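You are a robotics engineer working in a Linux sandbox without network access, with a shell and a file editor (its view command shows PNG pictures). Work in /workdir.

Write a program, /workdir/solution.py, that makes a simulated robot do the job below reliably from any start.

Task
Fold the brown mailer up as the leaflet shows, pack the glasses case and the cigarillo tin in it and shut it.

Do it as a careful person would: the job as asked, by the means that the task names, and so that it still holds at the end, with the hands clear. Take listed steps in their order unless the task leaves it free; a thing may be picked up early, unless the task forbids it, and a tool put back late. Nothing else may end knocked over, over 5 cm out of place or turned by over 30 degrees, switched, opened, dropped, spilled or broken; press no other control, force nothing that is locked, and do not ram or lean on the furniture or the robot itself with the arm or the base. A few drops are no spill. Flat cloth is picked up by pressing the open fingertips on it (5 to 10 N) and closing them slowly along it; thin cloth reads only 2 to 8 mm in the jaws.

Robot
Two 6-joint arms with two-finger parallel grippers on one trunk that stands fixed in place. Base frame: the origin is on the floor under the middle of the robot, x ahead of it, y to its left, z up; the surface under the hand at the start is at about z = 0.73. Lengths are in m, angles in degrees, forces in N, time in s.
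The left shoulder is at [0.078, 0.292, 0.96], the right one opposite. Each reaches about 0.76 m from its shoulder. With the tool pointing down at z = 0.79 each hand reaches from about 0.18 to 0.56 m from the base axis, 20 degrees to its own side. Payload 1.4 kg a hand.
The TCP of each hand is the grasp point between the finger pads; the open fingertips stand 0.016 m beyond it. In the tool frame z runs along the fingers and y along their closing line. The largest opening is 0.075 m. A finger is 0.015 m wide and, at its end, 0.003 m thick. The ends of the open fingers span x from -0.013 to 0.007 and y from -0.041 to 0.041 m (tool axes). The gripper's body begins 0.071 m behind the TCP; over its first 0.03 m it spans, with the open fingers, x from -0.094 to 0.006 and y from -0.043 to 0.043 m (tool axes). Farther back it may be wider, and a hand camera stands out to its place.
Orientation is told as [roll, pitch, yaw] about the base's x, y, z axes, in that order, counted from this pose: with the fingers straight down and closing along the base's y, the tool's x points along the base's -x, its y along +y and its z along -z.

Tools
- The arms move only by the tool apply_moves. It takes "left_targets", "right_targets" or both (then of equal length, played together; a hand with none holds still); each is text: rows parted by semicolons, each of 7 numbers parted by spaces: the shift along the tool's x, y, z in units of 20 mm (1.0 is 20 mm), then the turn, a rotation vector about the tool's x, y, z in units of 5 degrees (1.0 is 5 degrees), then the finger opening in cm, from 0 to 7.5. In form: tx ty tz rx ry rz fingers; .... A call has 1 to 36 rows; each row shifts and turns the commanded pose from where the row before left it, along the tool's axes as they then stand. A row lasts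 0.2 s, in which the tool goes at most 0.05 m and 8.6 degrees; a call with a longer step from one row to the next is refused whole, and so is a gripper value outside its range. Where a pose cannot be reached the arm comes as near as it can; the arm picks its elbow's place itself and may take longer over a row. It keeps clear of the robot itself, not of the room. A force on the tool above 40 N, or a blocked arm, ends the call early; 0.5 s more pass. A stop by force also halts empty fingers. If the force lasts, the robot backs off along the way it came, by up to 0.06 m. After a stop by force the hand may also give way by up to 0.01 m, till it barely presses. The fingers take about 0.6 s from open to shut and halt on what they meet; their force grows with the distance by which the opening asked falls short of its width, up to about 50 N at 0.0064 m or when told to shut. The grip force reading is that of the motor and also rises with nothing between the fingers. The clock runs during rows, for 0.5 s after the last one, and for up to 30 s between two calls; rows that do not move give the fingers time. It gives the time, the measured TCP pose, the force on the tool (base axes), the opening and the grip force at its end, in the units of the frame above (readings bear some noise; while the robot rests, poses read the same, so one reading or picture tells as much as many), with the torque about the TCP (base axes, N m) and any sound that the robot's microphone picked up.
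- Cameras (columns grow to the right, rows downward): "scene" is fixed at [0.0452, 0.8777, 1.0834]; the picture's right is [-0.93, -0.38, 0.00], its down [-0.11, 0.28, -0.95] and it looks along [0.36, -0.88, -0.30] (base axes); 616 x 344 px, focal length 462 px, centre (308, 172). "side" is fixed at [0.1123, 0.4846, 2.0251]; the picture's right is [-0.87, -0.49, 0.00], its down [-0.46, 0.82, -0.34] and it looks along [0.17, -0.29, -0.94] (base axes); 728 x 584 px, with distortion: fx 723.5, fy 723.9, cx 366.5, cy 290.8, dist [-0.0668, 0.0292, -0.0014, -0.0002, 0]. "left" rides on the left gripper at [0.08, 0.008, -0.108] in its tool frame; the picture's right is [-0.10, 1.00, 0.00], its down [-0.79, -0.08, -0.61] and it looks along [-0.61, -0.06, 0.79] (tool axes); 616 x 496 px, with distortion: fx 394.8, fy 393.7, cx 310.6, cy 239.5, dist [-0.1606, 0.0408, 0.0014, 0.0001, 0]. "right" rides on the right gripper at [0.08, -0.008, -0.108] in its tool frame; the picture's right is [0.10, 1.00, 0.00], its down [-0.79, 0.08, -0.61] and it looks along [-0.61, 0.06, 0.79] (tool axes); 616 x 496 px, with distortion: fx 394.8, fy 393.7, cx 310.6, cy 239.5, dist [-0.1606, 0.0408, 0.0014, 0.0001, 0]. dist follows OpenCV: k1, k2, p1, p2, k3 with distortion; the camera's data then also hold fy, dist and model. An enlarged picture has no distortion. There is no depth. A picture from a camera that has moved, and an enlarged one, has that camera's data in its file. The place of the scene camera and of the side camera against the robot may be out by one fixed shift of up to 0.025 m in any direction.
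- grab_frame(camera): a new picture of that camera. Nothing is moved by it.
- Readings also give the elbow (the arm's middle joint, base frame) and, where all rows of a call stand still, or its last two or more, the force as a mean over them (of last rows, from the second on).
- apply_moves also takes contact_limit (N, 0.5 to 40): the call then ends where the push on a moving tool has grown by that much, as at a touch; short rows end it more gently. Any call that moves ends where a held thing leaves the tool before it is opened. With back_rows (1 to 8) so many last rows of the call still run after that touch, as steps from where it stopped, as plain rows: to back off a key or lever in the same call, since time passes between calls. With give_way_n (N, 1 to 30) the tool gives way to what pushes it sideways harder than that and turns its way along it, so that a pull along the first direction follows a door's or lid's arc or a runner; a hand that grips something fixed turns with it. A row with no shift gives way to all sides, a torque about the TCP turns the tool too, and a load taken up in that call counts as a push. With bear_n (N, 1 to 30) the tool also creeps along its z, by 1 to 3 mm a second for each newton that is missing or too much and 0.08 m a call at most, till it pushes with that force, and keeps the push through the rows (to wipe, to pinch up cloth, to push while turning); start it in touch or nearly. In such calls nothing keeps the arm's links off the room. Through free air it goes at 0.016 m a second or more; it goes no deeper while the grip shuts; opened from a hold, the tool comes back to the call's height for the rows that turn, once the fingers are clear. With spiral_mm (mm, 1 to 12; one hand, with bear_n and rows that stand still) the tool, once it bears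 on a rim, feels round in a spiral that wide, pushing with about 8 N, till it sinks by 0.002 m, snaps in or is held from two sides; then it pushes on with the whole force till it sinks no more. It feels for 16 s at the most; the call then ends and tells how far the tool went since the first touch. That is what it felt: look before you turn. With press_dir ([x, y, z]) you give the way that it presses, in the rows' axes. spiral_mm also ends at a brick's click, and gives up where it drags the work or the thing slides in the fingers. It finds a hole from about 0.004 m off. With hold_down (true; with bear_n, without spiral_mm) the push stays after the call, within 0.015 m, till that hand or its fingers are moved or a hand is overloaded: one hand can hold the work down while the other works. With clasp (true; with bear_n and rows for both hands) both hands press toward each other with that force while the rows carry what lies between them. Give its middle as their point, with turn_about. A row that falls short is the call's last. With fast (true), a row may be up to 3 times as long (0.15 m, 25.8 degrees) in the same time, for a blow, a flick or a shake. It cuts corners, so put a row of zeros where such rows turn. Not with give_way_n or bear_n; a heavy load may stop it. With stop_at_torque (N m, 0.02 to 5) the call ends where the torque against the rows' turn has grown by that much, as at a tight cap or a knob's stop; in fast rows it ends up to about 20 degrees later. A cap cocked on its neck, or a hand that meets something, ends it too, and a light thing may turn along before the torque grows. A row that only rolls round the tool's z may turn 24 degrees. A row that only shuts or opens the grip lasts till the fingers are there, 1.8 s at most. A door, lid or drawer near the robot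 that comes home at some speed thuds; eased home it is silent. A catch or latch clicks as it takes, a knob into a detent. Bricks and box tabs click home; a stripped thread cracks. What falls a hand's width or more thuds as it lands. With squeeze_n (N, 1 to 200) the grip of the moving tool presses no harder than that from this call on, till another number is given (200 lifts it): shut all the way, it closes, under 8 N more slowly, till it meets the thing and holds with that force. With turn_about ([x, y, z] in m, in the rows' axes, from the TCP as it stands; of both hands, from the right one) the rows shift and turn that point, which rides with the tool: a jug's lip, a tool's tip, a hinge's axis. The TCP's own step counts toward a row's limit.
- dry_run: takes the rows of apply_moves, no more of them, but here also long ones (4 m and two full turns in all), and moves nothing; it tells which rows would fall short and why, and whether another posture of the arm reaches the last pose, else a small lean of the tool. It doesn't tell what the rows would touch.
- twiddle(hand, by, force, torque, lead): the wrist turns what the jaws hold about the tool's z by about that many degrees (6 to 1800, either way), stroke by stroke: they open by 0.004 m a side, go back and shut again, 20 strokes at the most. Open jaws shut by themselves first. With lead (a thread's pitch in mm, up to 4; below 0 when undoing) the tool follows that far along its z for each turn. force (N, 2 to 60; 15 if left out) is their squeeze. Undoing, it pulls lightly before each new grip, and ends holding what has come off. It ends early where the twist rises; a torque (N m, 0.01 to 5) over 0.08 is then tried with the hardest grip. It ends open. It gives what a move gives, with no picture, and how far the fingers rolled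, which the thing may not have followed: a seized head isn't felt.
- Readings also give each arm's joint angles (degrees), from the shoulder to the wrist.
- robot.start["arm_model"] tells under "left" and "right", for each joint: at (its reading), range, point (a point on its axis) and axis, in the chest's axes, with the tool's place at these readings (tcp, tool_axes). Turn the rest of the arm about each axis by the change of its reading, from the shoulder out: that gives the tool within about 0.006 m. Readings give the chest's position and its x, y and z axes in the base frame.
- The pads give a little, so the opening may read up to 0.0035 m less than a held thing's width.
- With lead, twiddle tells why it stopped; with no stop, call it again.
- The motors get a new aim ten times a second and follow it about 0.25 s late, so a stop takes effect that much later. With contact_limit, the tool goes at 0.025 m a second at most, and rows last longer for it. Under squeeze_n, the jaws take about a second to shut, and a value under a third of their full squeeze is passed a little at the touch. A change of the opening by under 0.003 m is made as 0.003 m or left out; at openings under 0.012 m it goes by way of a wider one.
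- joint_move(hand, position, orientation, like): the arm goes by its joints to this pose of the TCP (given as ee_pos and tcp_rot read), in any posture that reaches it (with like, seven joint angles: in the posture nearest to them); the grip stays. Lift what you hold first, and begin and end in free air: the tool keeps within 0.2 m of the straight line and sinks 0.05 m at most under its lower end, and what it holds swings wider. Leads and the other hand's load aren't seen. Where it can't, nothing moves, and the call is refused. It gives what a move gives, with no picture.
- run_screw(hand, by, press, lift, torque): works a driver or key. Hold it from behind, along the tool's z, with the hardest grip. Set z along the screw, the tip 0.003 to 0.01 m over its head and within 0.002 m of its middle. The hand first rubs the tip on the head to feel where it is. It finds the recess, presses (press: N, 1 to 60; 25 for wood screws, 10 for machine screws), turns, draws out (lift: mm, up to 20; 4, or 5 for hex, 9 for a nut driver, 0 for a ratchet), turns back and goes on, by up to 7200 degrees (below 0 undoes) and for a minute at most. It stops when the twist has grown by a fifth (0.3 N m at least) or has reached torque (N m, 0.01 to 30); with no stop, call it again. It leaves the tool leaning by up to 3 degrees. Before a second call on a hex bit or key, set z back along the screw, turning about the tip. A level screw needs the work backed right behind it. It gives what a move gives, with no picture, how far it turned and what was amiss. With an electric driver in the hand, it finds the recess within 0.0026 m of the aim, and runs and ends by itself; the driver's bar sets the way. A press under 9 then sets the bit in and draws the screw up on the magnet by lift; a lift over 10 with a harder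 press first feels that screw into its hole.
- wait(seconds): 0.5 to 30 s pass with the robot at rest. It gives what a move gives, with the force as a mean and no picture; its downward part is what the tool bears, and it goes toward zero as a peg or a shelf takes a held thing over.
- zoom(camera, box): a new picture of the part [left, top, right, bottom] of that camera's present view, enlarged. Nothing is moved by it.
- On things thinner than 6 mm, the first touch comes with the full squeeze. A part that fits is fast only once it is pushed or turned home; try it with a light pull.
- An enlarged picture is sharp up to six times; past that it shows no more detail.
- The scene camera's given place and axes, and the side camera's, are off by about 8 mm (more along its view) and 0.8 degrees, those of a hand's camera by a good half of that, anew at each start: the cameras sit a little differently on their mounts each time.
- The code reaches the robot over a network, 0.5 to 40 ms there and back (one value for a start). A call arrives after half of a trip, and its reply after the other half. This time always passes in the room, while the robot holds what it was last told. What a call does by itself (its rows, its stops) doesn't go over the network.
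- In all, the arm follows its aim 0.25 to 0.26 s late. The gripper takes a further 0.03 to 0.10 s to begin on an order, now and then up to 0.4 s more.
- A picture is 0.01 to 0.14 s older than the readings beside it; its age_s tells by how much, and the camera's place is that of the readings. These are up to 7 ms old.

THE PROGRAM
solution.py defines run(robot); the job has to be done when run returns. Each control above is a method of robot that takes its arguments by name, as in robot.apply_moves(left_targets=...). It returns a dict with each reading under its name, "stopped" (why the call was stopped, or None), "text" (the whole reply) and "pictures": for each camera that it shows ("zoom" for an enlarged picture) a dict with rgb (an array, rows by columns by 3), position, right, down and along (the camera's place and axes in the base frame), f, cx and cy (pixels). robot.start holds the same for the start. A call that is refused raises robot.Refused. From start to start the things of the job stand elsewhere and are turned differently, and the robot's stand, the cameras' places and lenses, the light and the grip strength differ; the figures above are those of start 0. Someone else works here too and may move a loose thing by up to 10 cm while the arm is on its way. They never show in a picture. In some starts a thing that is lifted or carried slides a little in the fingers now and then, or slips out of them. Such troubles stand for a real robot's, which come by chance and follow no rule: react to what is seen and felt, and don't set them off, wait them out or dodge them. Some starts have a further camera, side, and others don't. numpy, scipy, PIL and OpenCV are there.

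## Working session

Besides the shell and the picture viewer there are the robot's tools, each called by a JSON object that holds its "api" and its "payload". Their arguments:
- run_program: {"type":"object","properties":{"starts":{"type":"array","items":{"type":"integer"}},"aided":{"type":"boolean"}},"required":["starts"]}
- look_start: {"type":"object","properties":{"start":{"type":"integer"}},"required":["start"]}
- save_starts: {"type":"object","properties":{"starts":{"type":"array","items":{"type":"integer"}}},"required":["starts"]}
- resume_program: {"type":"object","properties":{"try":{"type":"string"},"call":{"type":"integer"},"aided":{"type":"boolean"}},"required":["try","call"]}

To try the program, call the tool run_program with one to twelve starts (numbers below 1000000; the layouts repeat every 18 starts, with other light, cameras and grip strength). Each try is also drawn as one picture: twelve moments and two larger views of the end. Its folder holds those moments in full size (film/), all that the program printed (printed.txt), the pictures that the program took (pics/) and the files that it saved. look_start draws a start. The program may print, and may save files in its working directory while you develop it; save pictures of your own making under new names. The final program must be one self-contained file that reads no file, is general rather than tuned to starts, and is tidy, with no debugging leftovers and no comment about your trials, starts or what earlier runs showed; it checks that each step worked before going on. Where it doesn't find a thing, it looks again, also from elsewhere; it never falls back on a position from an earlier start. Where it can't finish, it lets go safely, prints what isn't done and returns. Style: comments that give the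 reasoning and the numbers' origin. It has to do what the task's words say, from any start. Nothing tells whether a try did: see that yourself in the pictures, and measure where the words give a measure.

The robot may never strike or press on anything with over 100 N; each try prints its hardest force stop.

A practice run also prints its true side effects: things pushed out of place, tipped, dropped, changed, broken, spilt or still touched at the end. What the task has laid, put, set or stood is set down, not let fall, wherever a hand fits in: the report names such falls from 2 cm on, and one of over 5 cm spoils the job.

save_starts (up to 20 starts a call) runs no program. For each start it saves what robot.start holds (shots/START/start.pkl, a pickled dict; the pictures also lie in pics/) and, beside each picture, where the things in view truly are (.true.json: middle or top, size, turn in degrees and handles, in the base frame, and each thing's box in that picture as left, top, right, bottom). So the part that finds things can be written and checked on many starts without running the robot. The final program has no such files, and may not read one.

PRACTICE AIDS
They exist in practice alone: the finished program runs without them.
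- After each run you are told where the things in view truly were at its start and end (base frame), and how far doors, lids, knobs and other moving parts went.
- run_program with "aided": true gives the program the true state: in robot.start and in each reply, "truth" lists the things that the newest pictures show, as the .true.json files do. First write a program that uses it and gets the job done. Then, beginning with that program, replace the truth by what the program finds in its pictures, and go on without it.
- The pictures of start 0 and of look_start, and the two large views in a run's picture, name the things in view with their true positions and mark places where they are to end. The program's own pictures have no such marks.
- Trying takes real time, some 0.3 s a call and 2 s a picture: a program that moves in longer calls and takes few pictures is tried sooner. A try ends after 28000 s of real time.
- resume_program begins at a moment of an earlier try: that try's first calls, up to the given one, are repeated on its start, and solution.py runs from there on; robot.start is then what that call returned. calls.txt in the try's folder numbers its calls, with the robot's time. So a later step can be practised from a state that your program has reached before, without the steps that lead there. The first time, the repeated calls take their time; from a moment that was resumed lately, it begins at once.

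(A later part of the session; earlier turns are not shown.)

```bash
cd /workdir && ls -la dev && wc -l dev/*.py
```

```text
total 224
drwxr-xr-x 2 agent agent  4096 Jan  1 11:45 .
drwxr-xr-x 8 agent agent  4096 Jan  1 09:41 ..
-rw-r--r-- 1 agent agent  2216 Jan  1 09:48 an1.py
-rw-r--r-- 1 agent agent   871 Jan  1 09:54 an2.py
-rw-r--r-- 1 agent agent  1626 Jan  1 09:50 apex.py
-rw-r--r-- 1 agent agent  9791 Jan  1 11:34 arm.py
-rw-r--r-- 1 agent agent  7235 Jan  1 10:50 arm_old.py
-rw-r--r-- 1 agent agent  2323 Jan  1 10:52 base.py
-rw-r--r-- 1 agent agent  5322 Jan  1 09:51 base_old.py
-rw-r--r-- 1 agent agent  1487 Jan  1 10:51 body.py
-rw-r--r-- 1 agent agent  5177 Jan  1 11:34 dbg.py
-rw-r--r-- 1 agent agent  5077 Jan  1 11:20 dbg_old.py
-rw-r--r-- 1 agent agent  1239 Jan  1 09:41 e1.py
-rw-r--r-- 1 agent agent  2048 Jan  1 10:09 e10.py
-rw-r--r-- 1 agent agent  2096 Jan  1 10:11 e11.py
-rw-r--r-- 1 agent agent  2278 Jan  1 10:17 e12.py
-rw-r--r-- 1 agent agent  1585 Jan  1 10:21 e13.py
-rw-r--r-- 1 agent agent   921 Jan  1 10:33 e14.py
-rw-r--r-- 1 agent agent   379 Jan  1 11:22 e15.py
-rw-r--r-- 1 agent agent   966 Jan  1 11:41 e16.py
-rw-r--r-- 1 agent agent  1424 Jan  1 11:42 e17.py
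-rw-r--r-- 1 agent agent  1667 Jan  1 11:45 e18.py
-rw-r--r-- 1 agent agent   305 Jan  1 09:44 e2.py
-rw-r--r-- 1 agent agent  2095 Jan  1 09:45 e3.py
-rw-r--r-- 1 agent agent   766 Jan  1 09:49 e4.py
-rw-r--r-- 1 agent agent  1539 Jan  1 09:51 e5.py
-rw-r--r-- 1 agent agent  1283 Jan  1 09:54 e6.py
-rw-r--r-- 1 agent agent  1550 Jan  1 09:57 e7.py
-rw-r--r-- 1 agent agent  1595 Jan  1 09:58 e8.py
-rw-r--r-- 1 agent agent  1326 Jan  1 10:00 e9.py
-rw-r--r-- 1 agent agent  8468 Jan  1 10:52 est.py
-rw-r--r-- 1 agent agent  3482 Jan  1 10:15 fitclear.py
-rw-r--r-- 1 agent agent  7447 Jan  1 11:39 job.py
-rw-r--r-- 1 agent agent  2697 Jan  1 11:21 loc.py
-rw-r--r-- 1 agent agent   918 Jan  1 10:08 map.py
-rwxr-xr-x 1 agent agent    93 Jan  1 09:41 mk.sh
-rw-r--r-- 1 agent agent  3759 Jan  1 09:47 pnp.py
-rw-r--r-- 1 agent agent  1141 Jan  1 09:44 rect.py
-rw-r--r-- 1 agent agent   597 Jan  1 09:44 rect2.py
-rw-r--r-- 1 agent agent   894 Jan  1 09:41 sheet.py
-rw-r--r-- 1 agent agent 16386 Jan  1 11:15 sim.py
-rw-r--r-- 1 agent agent  5818 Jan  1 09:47 vis.py
    36 dev/an1.py
    16 dev/an2.py
    28 dev/apex.py
   190 dev/arm.py
   142 dev/arm_old.py
    67 dev/base.py
   119 dev/base_old.py
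    23 dev/body.py
    81 dev/dbg.py
    85 dev/dbg_old.py
    26 dev/e1.py
    38 dev/e10.py
    40 dev/e11.py
    38 dev/e12.py
    25 dev/e13.py
    18 dev/e14.py
     9 dev/e15.py
    15 dev/e16.py
    21 dev/e17.py
    26 dev/e18.py
     8 dev/e2.py
    40 dev/e3.py
    12 dev/e4.py
    30 dev/e5.py
    18 dev/e6.py
    28 dev/e7.py
    26 dev/e8.py
    25 dev/e9.py
   167 dev/est.py
    53 dev/fitclear.py
   131 dev/job.py
    50 dev/loc.py
    19 dev/map.py
    63 dev/pnp.py
    18 dev/rect.py
    11 dev/rect2.py
    17 dev/sheet.py
   198 dev/sim.py
   113 dev/vis.py
  2070 total
```

```bash
cd /workdir/dev && cat base.py vis.py body.py
```

```text
from collections import namedtuple

import numpy as np
import cv2
from scipy.spatial.distance import cdist
from scipy.spatial.transform import Rotation as Rot

R0 = np.diag([-1.0, 1.0, -1.0])
UP = np.array([0.0, 0.0, 1.0])
HANDS = ('left', 'right')

def unit(v):
    v = np.asarray(v, float)
    return v / np.linalg.norm(v)

def turn(axis, deg):
    return Rot.from_rotvec(unit(axis) * np.radians(deg)).as_matrix()

def from_rpy(rpy):
    return Rot.from_euler('xyz', rpy, degrees=True).as_matrix() @ R0

def to_rpy(R):
    return Rot.from_matrix(R @ R0).as_euler('xyz', degrees=True)

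def rotvec(R):
    return cv2.Rodrigues(np.ascontiguousarray(R))[0].ravel()

def rotmat(v):
    return cv2.Rodrigues(np.asarray(v, float))[0]

class Kin:
    def __init__(self, m, chest):
        k = [0, 1, 3, 4, 5, 6]
        self.at = np.radians(np.array(m['at'])[k])
        self.lim = np.radians(np.array(m['range'])[k])
        self.pt = np.array(m['point'])[k] + chest
        self.ax = np.array([unit(m['axis'][i]) for i in k])
        self.p0 = np.array(m['tcp']) + chest
        u, _, vt = np.linalg.svd(np.array(m['tool_axes']).T)
        self.R0 = u @ vt
    def fk(self, q):
        R, t = np.eye(3), np.zeros(3)
        pts, axs = [], []
        for i in range(6):
            pts.append(R @ self.pt[i] + t); axs.append(R @ self.ax[i])
            Ri = rotmat(self.ax[i] * (q[i] - self.at[i]))
            t = t + R @ (self.pt[i] - Ri @ self.pt[i]); R = R @ Ri
        return R @ self.p0 + t, R @ self.R0, np.array(pts), np.array(axs)
    def jac(self, q):
        p, R, pts, axs = self.fk(q)
        return p, R, np.vstack([np.cross(axs, p - pts).T, axs.T])
    def guess(self, p):
        d = p - self.pt[0]
        return np.array([np.arctan2(d[1], d[0]) * self.ax[0, 2], 0.9, 1.5, 0.7, 1.57, 0])
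    def ik(self, p, R, q0, n=40):
        q = np.array(q0, float)
        W = np.array([1, 1, 1, .2, .2, .2])
        for _ in range(n):
            pc, Rc, J = self.jac(q)
            e = np.r_[p - pc, rotvec(R @ Rc.T)] * W
            if np.linalg.norm(e) < 3e-5: break
            J = J * W[:, None]
            dq = np.linalg.solve(J.T @ J + 1e-5 * np.eye(6), J.T @ e)
            dq *= min(1, 0.4 / np.abs(dq).max())
            q = np.clip(q + dq, self.lim[:, 0], self.lim[:, 1])
        return q, np.linalg.norm(e)


# ---- mailer model (mm, flat blank frame: u toward the lid, v to the left)
def _mirror(half):
    return half + [(u, -v) for u, v in half[::-1]]

def _blank():
    P = {}
    P['base'] = (None, None, None, [(-59, -98), (59, -98), (59, 98), (-59, 98)])
    P['front'] = ('base', (-59, 0), (0, 1), _mirror([(-116, 0.1), (-118.5, 7), (-127, 11), (-127, 95), (-59, 95)]))
    P['back'] = ('base', (59, 0), (0, -1), _mirror([(127, 95), (59, 95)]))
    P['lid'] = ('back', (127, 0), (0, -1), _mirror([(241.5, 87.5), (127, 87.5)]))
    P['flap'] = ('lid', (241.5, 0), (0, -1), _mirror([(302.5, 60), (300.5, 69.5), (296, 76), (289, 80.5), (281, 82), (241.5, 82)]))
    ear = [(62.3, 95), (62.3, 145.3), (66, 149.3), (108.7, 149.3), (122.7, 124.5), (124.5, 95)]
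    for n, s in (('L', 1), ('R', -1)):
        def add(name, parent, v, pts):
            P[name + n] = (parent, (0, s * v), (s, 0), [(a, s * b) for a, b in pts])
        add('fear', 'front', 95, [(-u, v) for u, v in ear])
        add('bear', 'back', 95, ear)
        add('outer', 'base', 98.2, [(59, 98.2), (60.5, 104), (60.5, 166.3), (-60.5, 166.3), (-60.5, 104), (-59, 98.2)])
        add('top', 'outer' + n, 166.3, [(56.2, 166.3), (56, 173), (-56, 173), (-56.2, 166.3)])
        add('inner', 'top' + n, 173, [(56, 173), (53, 238.3), (-53, 238.3), (-56, 173)])
        add('wing', 'lid', 87.5, [(129.8, 87.5), (131.2, 97), (135, 106), (141, 115), (151.4, 126), (164.8, 136.7), (178, 145.3), (213.5, 145.3), (234.6, 87.5)])
    out = {}
    for name, (parent, at, axis, pts) in P.items():
        pts = np.array(pts, float) / 1000
        if np.sum(pts[:, 0] * np.roll(pts[:, 1], -1) - pts[:, 1] * np.roll(pts[:, 0], -1)) < 0:
            pts = pts[::-1]
        out[name] = dict(parent=parent, poly=pts, at=None if at is None else np.array([*at, 0]) / 1000,
                         axis=None if axis is None else np.array([*axis, 0.0]))
    return out

PANELS = _blank()
NAMES = list(PANELS)
HALF = 0.0015
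TABLE = 0.73

def inside(poly, p):
    a, b = poly, np.roll(poly, -1, 0)
    x, y = p[:, :1], p[:, 1:2]
    cross = ((a[:, 1] > y) != (b[:, 1] > y)) & (x < a[:, 0] + (y - a[:, 1]) * (b[:, 0] - a[:, 0]) / (b[:, 1] - a[:, 1] + 1e-12))
    return cross.sum(1) % 2 == 1

def _edge_points(gap=0.004):
    pts, tan, idx, cut = [], [], [], []
    for i, name in enumerate(NAMES):
        loops = [PANELS[name]['poly']]
        if name == 'base':
            for su in (1, -1):
                for sv in (1, -1):
                    u, v = sorted([su * 0.0185, su * 0.0435]), sorted([sv * 0.089, sv * 0.094])
                    loops.append(np.array([(u[0], v[0]), (u[0], v[1]), (u[1], v[1]), (u[1], v[0])]))
        for k, loop in enumerate(loops):
            for a, b in zip(loop, np.roll(loop, -1, 0)):
                length = np.linalg.norm(b - a)
                if length < 0.0045: continue
                n = max(1, int(length / gap))
                t = (b - a) / length
                p = a + np.outer((np.arange(n) + 0.5) / n, b - a)
                beyond = p + 0.0008 * np.array([t[1], -t[0]])
                free = np.ones(n, bool)
                if k == 0:
                    for o in NAMES: free &= ~inside(PANELS[o]['poly'], beyond)
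                pts += list(p); tan += [t] * n; idx += [i] * n; cut += list(free)
    z = np.zeros((len(pts), 1))
    return np.hstack([pts, z]), np.hstack([tan, z]), np.array(idx), np.array(cut)

EDGE_P, EDGE_T, EDGE_I, EDGE_CUT = _edge_points()

def fold(ang):
    """Rotation and shift of every panel from the flat blank's frame to the box frame (mid-plane at z=0)."""
    Rs, ts = {}, {}
    for name, p in PANELS.items():
        if p['parent'] is None:
            Rs[name], ts[name] = np.eye(3), np.array([0, 0, HALF])
        else:
            H = rotmat(p['axis'] * np.radians(ang.get(name, 0.0)))
            Rp = Rs[p['parent']]
            Rs[name], ts[name] = Rp @ H, ts[p['parent']] + Rp @ (p['at'] - H @ p['at'])
    return np.array([Rs[n] for n in NAMES]), np.array([ts[n] for n in NAMES])

class View:
    def __init__(self, pic):
        self.rgb = pic['rgb']
        u, _, vt = np.linalg.svd(np.array([pic['right'], pic['down'], pic['along']], float).T)
        self.R, self.p = u @ vt, np.array(pic['position'], float)
        self.f = np.array([pic['f'], pic.get('fy', pic['f'])], float)
        self.c = np.array([pic['cx'], pic['cy']], float)
        self.dist = np.array(pic.get('dist', np.zeros(5)), float)
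        self.size = np.array(self.rgb.shape[1::-1])
        im = cv2.GaussianBlur(self.rgb.astype(np.float32), (0, 0), 0.7)
        self.im = im
        self.warm = (im[..., 0] - im[..., 2]) / (im[..., 0] + im[..., 2] + 25)
    def pix(self, C):
        """Pixels of points in the camera's frame."""
        xy = C[..., :2] / np.maximum(C[..., 2:], 1e-3)
        x, y = xy[..., 0], xy[..., 1]
        r2 = np.minimum(x * x + y * y, 1.6)
        k1, k2, p1, p2, k3 = self.dist
        g = 1 + r2 * (k1 + r2 * (k2 + r2 * k3))
        d = np.stack([x * g + 2 * p1 * x * y + p2 * (r2 + 2 * x * x), y * g + p1 * (r2 + 2 * y * y) + 2 * p2 * x * y], -1)
        return d * self.f + self.c - 0.5
    def project(self, P):
        return self.pix((np.asarray(P) - self.p) @ self.R)
    def rays(self, px):
        K = np.array([[self.f[0], 0, self.c[0] - 0.5], [0, self.f[1], self.c[1] - 0.5], [0, 0, 1]])
        xy = cv2.undistortPointsIter(np.asarray(px, float).reshape(-1, 1, 2), K, self.dist, None, None, (3, 20, 1e-6))[:, 0]
        return np.hstack([xy, np.ones((len(xy), 1))]) @ self.R.T
    def on_plane(self, px, z):
        d = self.rays(px)
        return self.p + d * ((z - self.p[2]) / d[:, 2:])
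    def sample(self, img, px):
        px = px.astype(np.float32)
        return cv2.remap(img, px[..., 0], px[..., 1], cv2.INTER_LINEAR, borderMode=cv2.BORDER_REPLICATE)

FINGER = np.array([(0, 1.5, 12, 5), (-1, 3, -2, 7), (-14, 3, -2, 7), (-2, 5, -18, 8), (-16, 5, -18, 8), (-30, 4, -18, 7), (-4, 8, -36, 11),
                   (-24, 8, -36, 10), (-46, 5, -36, 9)] + [(x, 12, -58, 14) for x in (-6, -25, -44, -63, -83)]) / 1000
PALM = np.array([(x, y, -77, 14) for x in (-8, -44, -80) for y in (-32, 0, 32)] + [(-44, 0, z, 31) for z in (-100, -125, -150, -175)]
                + [(-86, 0, -97, 18), (88, 0, -118, 26)] + [(x, 0, -116, 9) for x in (0, 18, 36, 54)]) / 1000
BEAM = np.array([[-0.2, -0.48, 0.78], [0.147, 0.48, 0.892]])

def balls(kin, q, grip):
    p, R, pts, axs = kin.fk(q)
    f = FINGER + [0, grip / 200, 0, 0]
    hand = np.vstack([f, f * [1, -1, 1, 1], PALM])
    arch = np.cross(unit(pts[3] - pts[2]), axs[2]) * 0.03
    out = axs[4] * np.sign(axs[4] @ (pts[4] - pts[3]))
    limb = [(*(pts[4] + out * 0.012), 0.035), (*(pts[4] + out * 0.034), 0.036), (*((pts[3] + pts[4]) / 2 + out * 0.035), 0.032), (*pts[3], 0.046), (*pts[2], 0.045)]
    limb += [(*(pts[3] + (pts[2] - pts[3] + arch) * t), 0.033) for t in (0.17, 0.33, 0.5, 0.67, 0.83)]
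    limb += [(*(pts[2] + (pts[1] - pts[2]) * t), 0.036) for t in (0.2, 0.4)]
    return np.vstack([np.column_stack([hand[:, :3] @ R.T + p, hand[:, 3]]), limb])

def apart(a, b):
    return (cdist(a[:, :3], b[:, :3]) - a[:, 3:] - b[:, 3]).min()

def off_box(centres, radii, low, high):
    return (np.linalg.norm(np.maximum(np.maximum(low - centres, centres - high), 0), axis=-1) - radii).min()
```

```bash
cd /workdir/dev && cat est.py arm.py
```

```text
HINGES = NAMES[1:]
def _moves(hinge, name):
    while name is not None and name != hinge:
        name = PANELS[name]['parent']
    return name == hinge
CARRIES = np.array([[_moves(h, n) for n in NAMES] for h in HINGES])
BOUNDS = [np.array([[*f(PANELS[n]['poly'], 0), z] for n in NAMES]) for f, z in ((np.min, -HALF), (np.max, HALF))]
APEX = np.array([0.006, 0.039, 0.0135])
LAG_GAIN = np.array([0.3, 0.1, 0.08, 0.17, 0.2, 0.2])

def gravity_torque(kin, q):
    p, R, pts, axs = kin.fk(q)
    hand = p + R @ [-0.044, 0, -0.13]
    loads = [(1.0, hand, 6), (0.6, pts[3], 3), (0.6, (pts[2] + pts[3]) / 2, 3), (1.0, (pts[1] + pts[2]) / 2, 2)]
    tau = np.zeros(6)
    for m, c, n in loads:
        d = c - pts[:n]
        tau[:n] += 9.8 * m * (d[:, 0] * axs[:n, 1] - d[:, 1] * axs[:n, 0])
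    return tau

def tip_pixel(view, guess):
    x, y = np.round(guess).astype(int)
    win = cv2.resize(view.im[y - 40:y + 50, x - 45:x + 45].mean(-1), None, fx=4, fy=4, interpolation=cv2.INTER_CUBIC)
    dark, light = np.percentile(win[240:], 10), np.percentile(win[:160], 25)
    if light < dark * 1.5 + 8: return None
    n, lab, st, _ = cv2.connectedComponentsWithStats((win < (dark + light) / 2).astype(np.uint8))
    k = [i for i in range(1, n) if st[i, 1] + st[i, 3] == 360 and st[i, 4] > 3000]
    if len(k) != 1 or st[k[0], 1] < 8: return None
    rows, cols = np.nonzero(lab == k[0])
    top = rows < rows.min() + 24
    if not 300 < top.sum() < 1400: return None
    return np.array([cols[top].mean() + 0.5, rows[top].mean() + 0.5]) / 4 - 0.5 + [x - 45, y - 40]

class World:
    def __init__(self, kin):
        self.kin = kin
        self.at, x, s = {}, [], []
        def add(name, mean, sd):
            self.at[name] = slice(len(x), len(x) + len(sd)); x.extend(mean); s.extend(sd)
        for h in HANDS:
            add(h, np.radians([0] * 6 + [0, 0.1, 1, 1]), np.radians([1, 1.3, 1.5, 1.7, 1.7, 2, 0.1, 0.2, 0.7, 0.7]))
            add(h + ' cam', [0] * 3, np.radians([0.5] * 3))
        for c in ('scene', 'side'):
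            add(c, [0] * 6, [0.015] * 3 + [0.015] * 3)
        add('box', [0] * 3, [0.1, 0.1, 0.5])
        add('fold', [0] * len(HINGES), [1e-3] * len(HINGES))
        add('play', [0] * 6, [1] * 6)
        self.x, self.P = np.array(x, float), np.diag(np.array(s) ** 2)
        self.mount = {h: np.zeros(3) for h in HANDS}
        self.local = {h: np.zeros(6) for h in HANDS}
    def basis(self, h, q):
        tau = gravity_torque(self.kin[h], q) - [0, 8, 4.5, 0, 0, 0]
        return np.hstack([np.eye(6), np.diag(tau)[:, 1:5]])
    def offset(self, h, q):
        return self.basis(h, q) @ self.x[self.at[h]] + self.local[h]
    def frame(self, x=None):
        bx, by, a = (self.x if x is None else x)[self.at['box']]
        return rotmat(UP * a), np.array([bx, by, TABLE])
    def angles(self, x=None):
        return dict(zip(HINGES, np.degrees((self.x if x is None else x)[self.at['fold']])))
    def panels(self, x=None):
        Rb, c = self.frame(x)
        Rs, ts = fold(self.angles(x))
        return Rb @ Rs, ts @ Rb.T + c
    def off_card(self, b):
        Rs, ts = self.panels()
        local = np.einsum('kji,nkj->nki', Rs, b[:, None, :3] - ts)
        return min(off_box(local, b[:, 3:], *BOUNDS), (b[:, 2] - b[:, 3]).min() - TABLE)
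    def set_fold(self, name, deg, sd):
        i = self.at['fold'].start + HINGES.index(name)
        self.x[i] = np.radians(deg)
        self.loosen(i, np.radians(sd), keep=False)
    def loosen(self, i, sd, keep=True):
        if not keep:
            self.P[i, :] = 0; self.P[:, i] = 0
        self.P[i, i] += sd ** 2
    def camera(self, shot, x):
        """Camera pose, and its twist (shift of its place, turn) per state variable."""
        A = np.zeros((6, len(x)))
        name = shot['name']
        if name in HANDS:
            Bq = self.basis(name, shot['q'])
            q = shot['q'] + LAG_GAIN * shot['lag'] + Bq @ x[self.at[name]] + x[self.at['play']]
            p, R, pts, axs = self.kin[name].fk(q)
            D = rotmat(x[self.at[name + ' cam']])
            tip = APEX * [1, 0, 1]
            pc = p + R @ (tip + D @ (shot['p'] + self.mount[name] - tip))
            J = np.vstack([np.cross(axs, pc - pts).T, axs.T])
            A[:, self.at[name]] = J @ Bq
            A[:, self.at['play']] = J
            A[:, self.at[name + ' cam']] = np.vstack([np.cross(R.T, pc - p - R @ tip).T, R])
            return R @ D @ shot['R'], pc, A
        d = x[self.at[name]]
        A[:, self.at[name]] = np.eye(6)
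        return rotmat(d[3:]) @ shot['R'], shot['p'] + d[:3], A
    def edges(self, shot, x, sel):
        """Pixels, outward normals and Jacobian along the normals of the model's edge points."""
        v = shot['view']
        Rc, pc, A = self.camera(shot, x)
        Rs, ts = self.panels(x)
        i = EDGE_I[sel]
        face = np.sign(np.sum(Rs[:, :, 2] * (pc - ts), 1))
        P = np.einsum('nij,nj->ni', Rs[i], EDGE_P[sel] + np.outer(face[i] * HALF, UP)) + ts[i]
        T = np.einsum('nij,nj->ni', Rs[i], EDGE_T[sel])
        N = np.cross(T, Rs[i][:, :, 2])
        C = (P - pc) @ Rc
        a = v.pix(C)
        G = np.stack([(v.pix(C + 1e-5 * Rc[k]) - a) / 1e-5 for k in range(3)], -1)
        t = np.einsum('nij,nj->ni', G, T)
        n = np.stack([t[:, 1], -t[:, 0]], 1) / (np.linalg.norm(t, axis=1)[:, None] + 1e-9)
        g = np.einsum('ni,nij->nj', n, G)
        flip = np.where(np.sum(g * N, 1) < 0, -1, 1)[:, None]
        n, g = n * flip, g * flip
        J = -np.hstack([g, np.cross(P - pc, g)]) @ A
        c = self.frame(x)[1]
        J[:, self.at['box']] = np.column_stack([g[:, :2], np.cross(P - c, g)[:, 2]])
        M = np.cross(P, g)
        for k, hname in enumerate(HINGES):
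            ax = Rs[k + 1] @ PANELS[hname]['axis']; piv = Rs[k + 1] @ PANELS[hname]['at'] + ts[k + 1]
            J[:, self.at['fold'].start + k] = CARRIES[k][i] * (M @ ax - g @ np.cross(ax, piv))
        ok = (C[:, 2] > 0.03) & (np.abs(C[:, :2]).max(1) < C[:, 2]) & (a > 5).all(1) & (a < v.size - 5).all(1)
        return a, n, J, ok, P
    def fit(self, shot, x0, ranges):
        v = shot['view']
        sel = np.nonzero(EDGE_CUT)[0]
        x = x0.copy()
        Pi = np.linalg.inv(self.P)
        for reach in ranges:
            a, n, J, ok, _ = self.edges(shot, x, sel)
            s = np.arange(-reach - 2, reach + 2.1)
            px = a[:, None] + s[None, :, None] * n[:, None]
            k = v.sample(v.warm, px)
            g = (k[:, :-4] + 1.5 * k[:, 1:-3] - 1.5 * k[:, 3:-1] - k[:, 4:]) / 2.5
            g[v.sample(shot['mask'], px)[:, 2:-2] > 0] = 0
            j = np.clip((g * np.exp(-0.5 * (s[2:-2] / reach) ** 2)).argmax(1), 1, g.shape[1] - 2)
            i = np.arange(len(j))
            d = s[2:-2][j] + np.clip(0.5 * (g[i, j - 1] - g[i, j + 1]) / np.minimum(g[i, j - 1] - 2 * g[i, j] + g[i, j + 1], -1e-6), -1, 1)
            ok &= g[i, j] > 0.04
            dx = np.zeros(len(x)); sc = max(0.7, reach / 4)
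            for _ in range(4):
                r = d - J @ dx
                w = ok / (1 + (r / sc) ** 2) ** 2 / sc ** 2 / 8
                H = J.T @ (J * w[:, None]) + Pi
                dx = np.linalg.solve(H, J.T @ (w * d) - Pi @ (x - self.x))
            x += dx
        good = ok & (np.abs(d - J @ dx) < 1.5)
        return dict(x=x, H=H, good=int(good.sum()), seen=int(ok.sum()), cost=(x - self.x) @ Pi @ (x - self.x))
    def update(self, shot, tries=6, seed=0):
        v = shot['view']
        m = ((v.im.mean(-1) < 75) & (v.warm < 0.12)).astype(np.uint8)
        shot['mask'] = cv2.dilate(cv2.morphologyEx(m, cv2.MORPH_OPEN, np.ones((9, 9), np.uint8)), np.ones((9, 9), np.uint8)).astype(np.float32)
        pl = self.at['play']
        self.x[pl] = 0
        for i, sd in zip(range(pl.start, pl.stop), np.radians([0.15, 0.2, 0.2, 0.3, 0.35, 0.35])):
            self.loosen(i, sd, keep=False)
        rng = np.random.default_rng(seed)
        L = np.linalg.cholesky(self.P + 1e-14 * np.eye(len(self.x)))
        best = None
        for k in range(tries):
            f = self.fit(shot, self.x + (k > 0) * L @ rng.normal(size=len(self.x)), (40, 30, 20, 12, 8, 5, 4, 3)[(k == 0) * 2:])
            if best is None or f['good'] - f['cost'] > best['good'] - best['cost']: best = f
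        if best['good'] > 50:
            self.x, self.P = best['x'], np.linalg.inv(best['H'])
            self.P = (self.P + self.P.T) / 2
            if shot['name'] in HANDS: self.local[shot['name']] = self.x[pl].copy()
        return best

STIFF = np.array([80, 80, 80, 10, 10, 10.0])
TIP = np.array([0, 0, 0.016])
SIDE = {'left': 1, 'right': -1}
OTHER = {'left': 'right', 'right': 'left'}
U, V = np.array([1.0, 0, 0]), np.array([0, 1.0, 0])
FREE = np.zeros(6)
Way = namedtuple('Way', 'p R grip force', defaults=[FREE])

class Halt(Exception):
    pass

class Stopped(Halt):
    pass

def between(a, b, t):
    return Way(a.p + (b.p - a.p) * t, a.R @ rotmat(rotvec(a.R.T @ b.R) * t), b.grip, a.force + (b.force - a.force) * t)

def steps(a, b, step, deg):
    return int(np.ceil(max(np.linalg.norm(b.p - a.p) / step, np.degrees(np.linalg.norm(rotvec(a.R.T @ b.R))) / deg, np.linalg.norm(b.force - a.force) / 3, 0.5)))

def fill(first, ways, step, deg):
    out = []
    for a, b in zip([first] + ways, ways):
        n = steps(a, b, step, deg)
        out += [between(a, b, (i + 1) / n) for i in range(n)]
    return out

class Arm:
    def __init__(self, name, start, world):
        self.name, self.world, self.kin = name, world, world.kin[name]
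        self.sync(start)
        self.play = np.zeros(6)
    def sync(self, r):
        h = self.name
        self.cmd = Way(np.array(r[h + '_ee_pos']), from_rpy(r[h + '_tcp_rot']), float(np.clip(r[h + '_opening'] * 100, 0, 7.5)))
        self.read(r)
        self.q_aim = self.q_true()
        self.aim = Way(*self.true(), self.cmd.grip)
    def read(self, r):
        h = self.name
        self.p_read, self.R_read = np.array(r[h + '_ee_pos']), from_rpy(r[h + '_tcp_rot'])
        q = np.radians(np.array(r[h + '_joint angles'])[[0, 1, 3, 4, 5, 6]])
        self.q = self.kin.ik(self.p_read, self.R_read, q, 3)[0]
        self.lag = self.q - self.kin.ik(self.cmd.p, self.cmd.R, self.q, 8)[0]
        self.force, self.opening = np.array(r[h + '_ft_force']), r[h + '_opening']
    def q_true(self):
        return self.q + LAG_GAIN * self.lag + self.world.offset(self.name, self.q)
    def true(self):
        return self.kin.fk(self.q_true())[:2]
    def balls(self):
        return balls(self.kin, self.q_aim, self.aim.grip)
    def band(self, q):
        return np.radians([0.4, 0.3 + 0.09 * abs(gravity_torque(self.kin, q)[1]), 0.75, 0.7, 0.65, 0.6])
    def command(self, way):
        """The pose to command so that the hand truly comes to this way point."""
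        q, err = self.kin.ik(way.p, way.R, self.q_aim)
        if err > 0.004: raise Halt('the %s arm cannot reach %s' % (self.name, np.round(way.p, 3)))
        d = self.band(q)
        self.play = np.clip(self.play + 4 * (q - self.q_aim), -d, d)
        self.aim, self.q_aim = way, q
        return self.target()
    def target(self):
        off = self.world.offset(self.name, self.q_aim - self.world.offset(self.name, self.q_aim))
        load = self.kin.jac(self.q_aim)[2].T @ self.aim.force / STIFF
        q = self.q_aim - off + (self.play + load) * (1 + LAG_GAIN)
        p, R = self.kin.fk(np.clip(q, self.kin.lim[:, 0] + 0.01, self.kin.lim[:, 1] - 0.01))[:2]
        return Way(p, R, self.aim.grip)
    def row(self, way):
        a, self.cmd = self.cmd, way
        return ' '.join('%.5f' % x for x in [*(a.R.T @ (way.p - a.p) / 0.02), *(np.degrees(rotvec(a.R.T @ way.R)) / 5), way.grip])

class Rig:
    def __init__(self, robot):
        self.robot = robot
        s = self.last = robot.start
        chest = np.array(s['chest position'])
        self.world = World({h: Kin(s['arm_model'][h], chest) for h in HANDS})
        self.arm = {h: Arm(h, s, self.world) for h in HANDS}
    def B(self, *uvz):
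        Rb, c = self.world.frame()
        return c + Rb @ np.ravel(uvz) / 1000
    def inB(self, p):
        Rb, c = self.world.frame()
        return (p - c) @ Rb * 1000
    def way(self, at, R, grip, force=(0, 0, 0), pad=0):
        """The fingertips' lowest corner at a place of the box frame; pad = +-1 names one finger's pad."""
        Rb = self.world.frame()[0]
        tip = TIP + [np.clip(-0.04 * R[2, 0], -0.005, 0.004), pad * grip / 200, 0]
        return Way(self.B(at) - Rb @ R @ tip, Rb @ R, grip, np.r_[Rb @ force, Rb @ np.cross(R @ tip, force)])
    def send(self, cmds, **kw):
        n = max(len(c) for c in cmds.values())
        seq, at = [], {h: self.arm[h].cmd for h in cmds}
        for i in range(n):
            nxt = {h: c[min(i, len(c) - 1)] for h, c in cmds.items()}
            m = max(steps(at[h], nxt[h], 0.049, 8.5) for h in cmds)
            seq += [{h: between(at[h], nxt[h], (k + 1) / m) for h in cmds} for k in range(m)]
            at = nxt
        for a in range(0, len(seq), 36):
            args = {h + '_targets': ';'.join(self.arm[h].row(s[h]) for s in seq[a:a + 36]) for h in cmds}
            self.take(self.robot.apply_moves(**args, **kw))
            if self.last['stopped'] or 'out of reach' in self.last['text']:
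                raise Stopped(self.last['stopped'] or [l for l in self.last['text'].split('\n') if 'out of reach' in l][0])
    def take(self, r):
        self.last = r
        for a in self.arm.values(): a.read(r)
    def move(self, ways, step=0.025, deg=7, rest=0, **kw):
        cmds = {}
        for h, w in ways.items():
            a = self.arm[h]
            out = [a.command(x) for x in fill(a.aim, w, step, deg)]
            cmds[h] = out + out[-1:] * rest
        self.send(cmds, **kw)
    def settle(self, h, tol=0.0015, tries=4):
        """Nudge the joints that rest short of their aim."""
        a = self.arm[h]
        for _ in range(tries):
            p, R = a.true()
            if np.linalg.norm(p - a.aim.p) < tol and np.linalg.norm(rotvec(R.T @ a.aim.R)) < 0.03: return
            e = a.q_aim - a.q_true()
            J = a.kin.jac(a.q_aim)[2]
            big = (np.linalg.norm(J[:3] * e, axis=0) > tol * 0.4) | (np.abs(e) > 0.015)
            d = a.band(a.q_aim)
            now = -a.lag - e / (1 + LAG_GAIN)
            push = np.where(np.sign(e) == np.sign(-a.lag), np.maximum(np.abs(a.lag), 0.8 * d), 0.8 * d) * np.sign(e)
            a.play = np.where(big, np.clip(push, -2 * d, 2 * d), now)
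            self.send({h: [a.target()]})
    def room(self, h, ways, other=None, card=False, q=None):
        """The least spare room (m) along these way points: to the joints' ends, the other arm, the robot's beam, the card."""
        kin = self.arm[h].kin
        other = self.arm[OTHER[h]].balls() if other is None else other
        q = kin.guess(ways[0].p) if q is None else q
        least = 1.0
        for w in ways:
            q, err = kin.ik(w.p, w.R, q)
            if err > 0.001: return -1 - err
            b = balls(kin, q, w.grip)
            ends = np.minimum(np.degrees(q - kin.lim[:, 0]) - [0, 0, 25, 4, 4, 2], np.degrees(kin.lim[:, 1] - q) - [0, 0, 8, 4, 4, 2])
            least = min(least, ends.min() * 0.002, apart(b, other) - 0.012, off_box(b[:, :3], b[:, 3], *BEAM) - 0.008)
            if card: least = min(least, self.world.off_card(b))
        return least
    def swept(self, h, ways):
        kin, out = self.arm[h].kin, []
        q = kin.guess(ways[0].p)
        for w in ways:
            q = kin.ik(w.p, w.R, q)[0]
            out.append(balls(kin, q, w.grip))
        return np.vstack(out)
    def best(self, h, options, plan, other=None, least=-0.01):
        """The first option that leaves 15 mm to spare, else the roomiest."""
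        found = []
        for o in options:
            found.append(self.room(h, plan(o), other))
            if found[-1] > 0.015: break
        if max(found) < least: raise Halt('the %s arm has no room to work (%.3f)' % (h, max(found)))
        return options[int(np.argmax(found))]
    def travel(self, h, to):
        """Through free air, by the lowest detour that keeps off the card and the other arm."""
        a = self.arm[h]
        start = a.aim._replace(force=FREE)
        back, aside = -self.world.frame()[0][:, 0], V * SIDE[h]
        top = max(start.p[2], to.p[2])
        found = []
        for shift in (0 * UP, 0.05 * UP, 0.1 * UP, 0.05 * (UP + back), 0.1 * (UP + aside), 0.1 * UP + 0.06 * back, 0.16 * UP + 0.06 * aside, 0.08 * UP + 0.2 * aside, 0.22 * UP + 0.1 * aside):
            via = [w._replace(p=np.r_[w.p[:2], top] + shift, grip=min(start.grip, to.grip)) for w in (start, to)] if shift.any() else []
            path = fill(start, via + [to], 0.02, 12)
            ends = min(self.room(h, [w], card=True, q=a.q_aim) for w in (start, to))
            found.append((self.room(h, path, card=True, q=a.q_aim), via))
            if found[-1][0] >= min(0.012, ends - 0.001): break
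        spare, via = max(found, key=lambda f: f[0])
        if spare < min(-0.005, ends - 0.005): raise Halt('no free way for the %s arm (%.3f)' % (h, spare))
        self.move({h: via + [to]}, step=0.04, deg=8)
    def shoot(self, name, box=None):
        r = self.robot.grab_frame(camera=name) if box is None else self.robot.zoom(camera=name, box=box)
        return self.shot(name, r['pictures'][name if box is None else 'zoom'])
    def shot(self, name, pic):
        v = View(pic)
        if name not in HANDS:
            return dict(name=name, view=v, R=v.R, p=v.p)
        a = self.arm[name]
        return dict(name=name, view=v, R=a.R_read.T @ v.R, p=a.R_read.T @ (v.p - a.p_read), q=a.q.copy(), lag=a.lag.copy())
    def find_tips(self, shot):
        h = shot['name']; v = shot['view']; a = self.arm[h]
        half = APEX[1] - (0.075 - a.opening) / 2
        px = [tip_pixel(v, v.pix((APEX * [1, 0, 1] + [0, s * half, 0] - shot['p']) @ shot['R'])) for s in (-1, 1)]
        if px[0] is None or px[1] is None: return None
        r = v.rays(np.array(px)) @ v.R @ shot['R'].T
        t = np.linalg.lstsq(np.stack([-r[0], r[1]], 1), [0, 2 * half, 0], rcond=None)[0]
        if np.linalg.norm(r[1] * t[1] - r[0] * t[0] - [0, 2 * half, 0]) > 0.002: return None
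        return APEX * [1, 0, 1] - shot['p'] - (r[0] * t[0] + r[1] * t[1]) / 2
```

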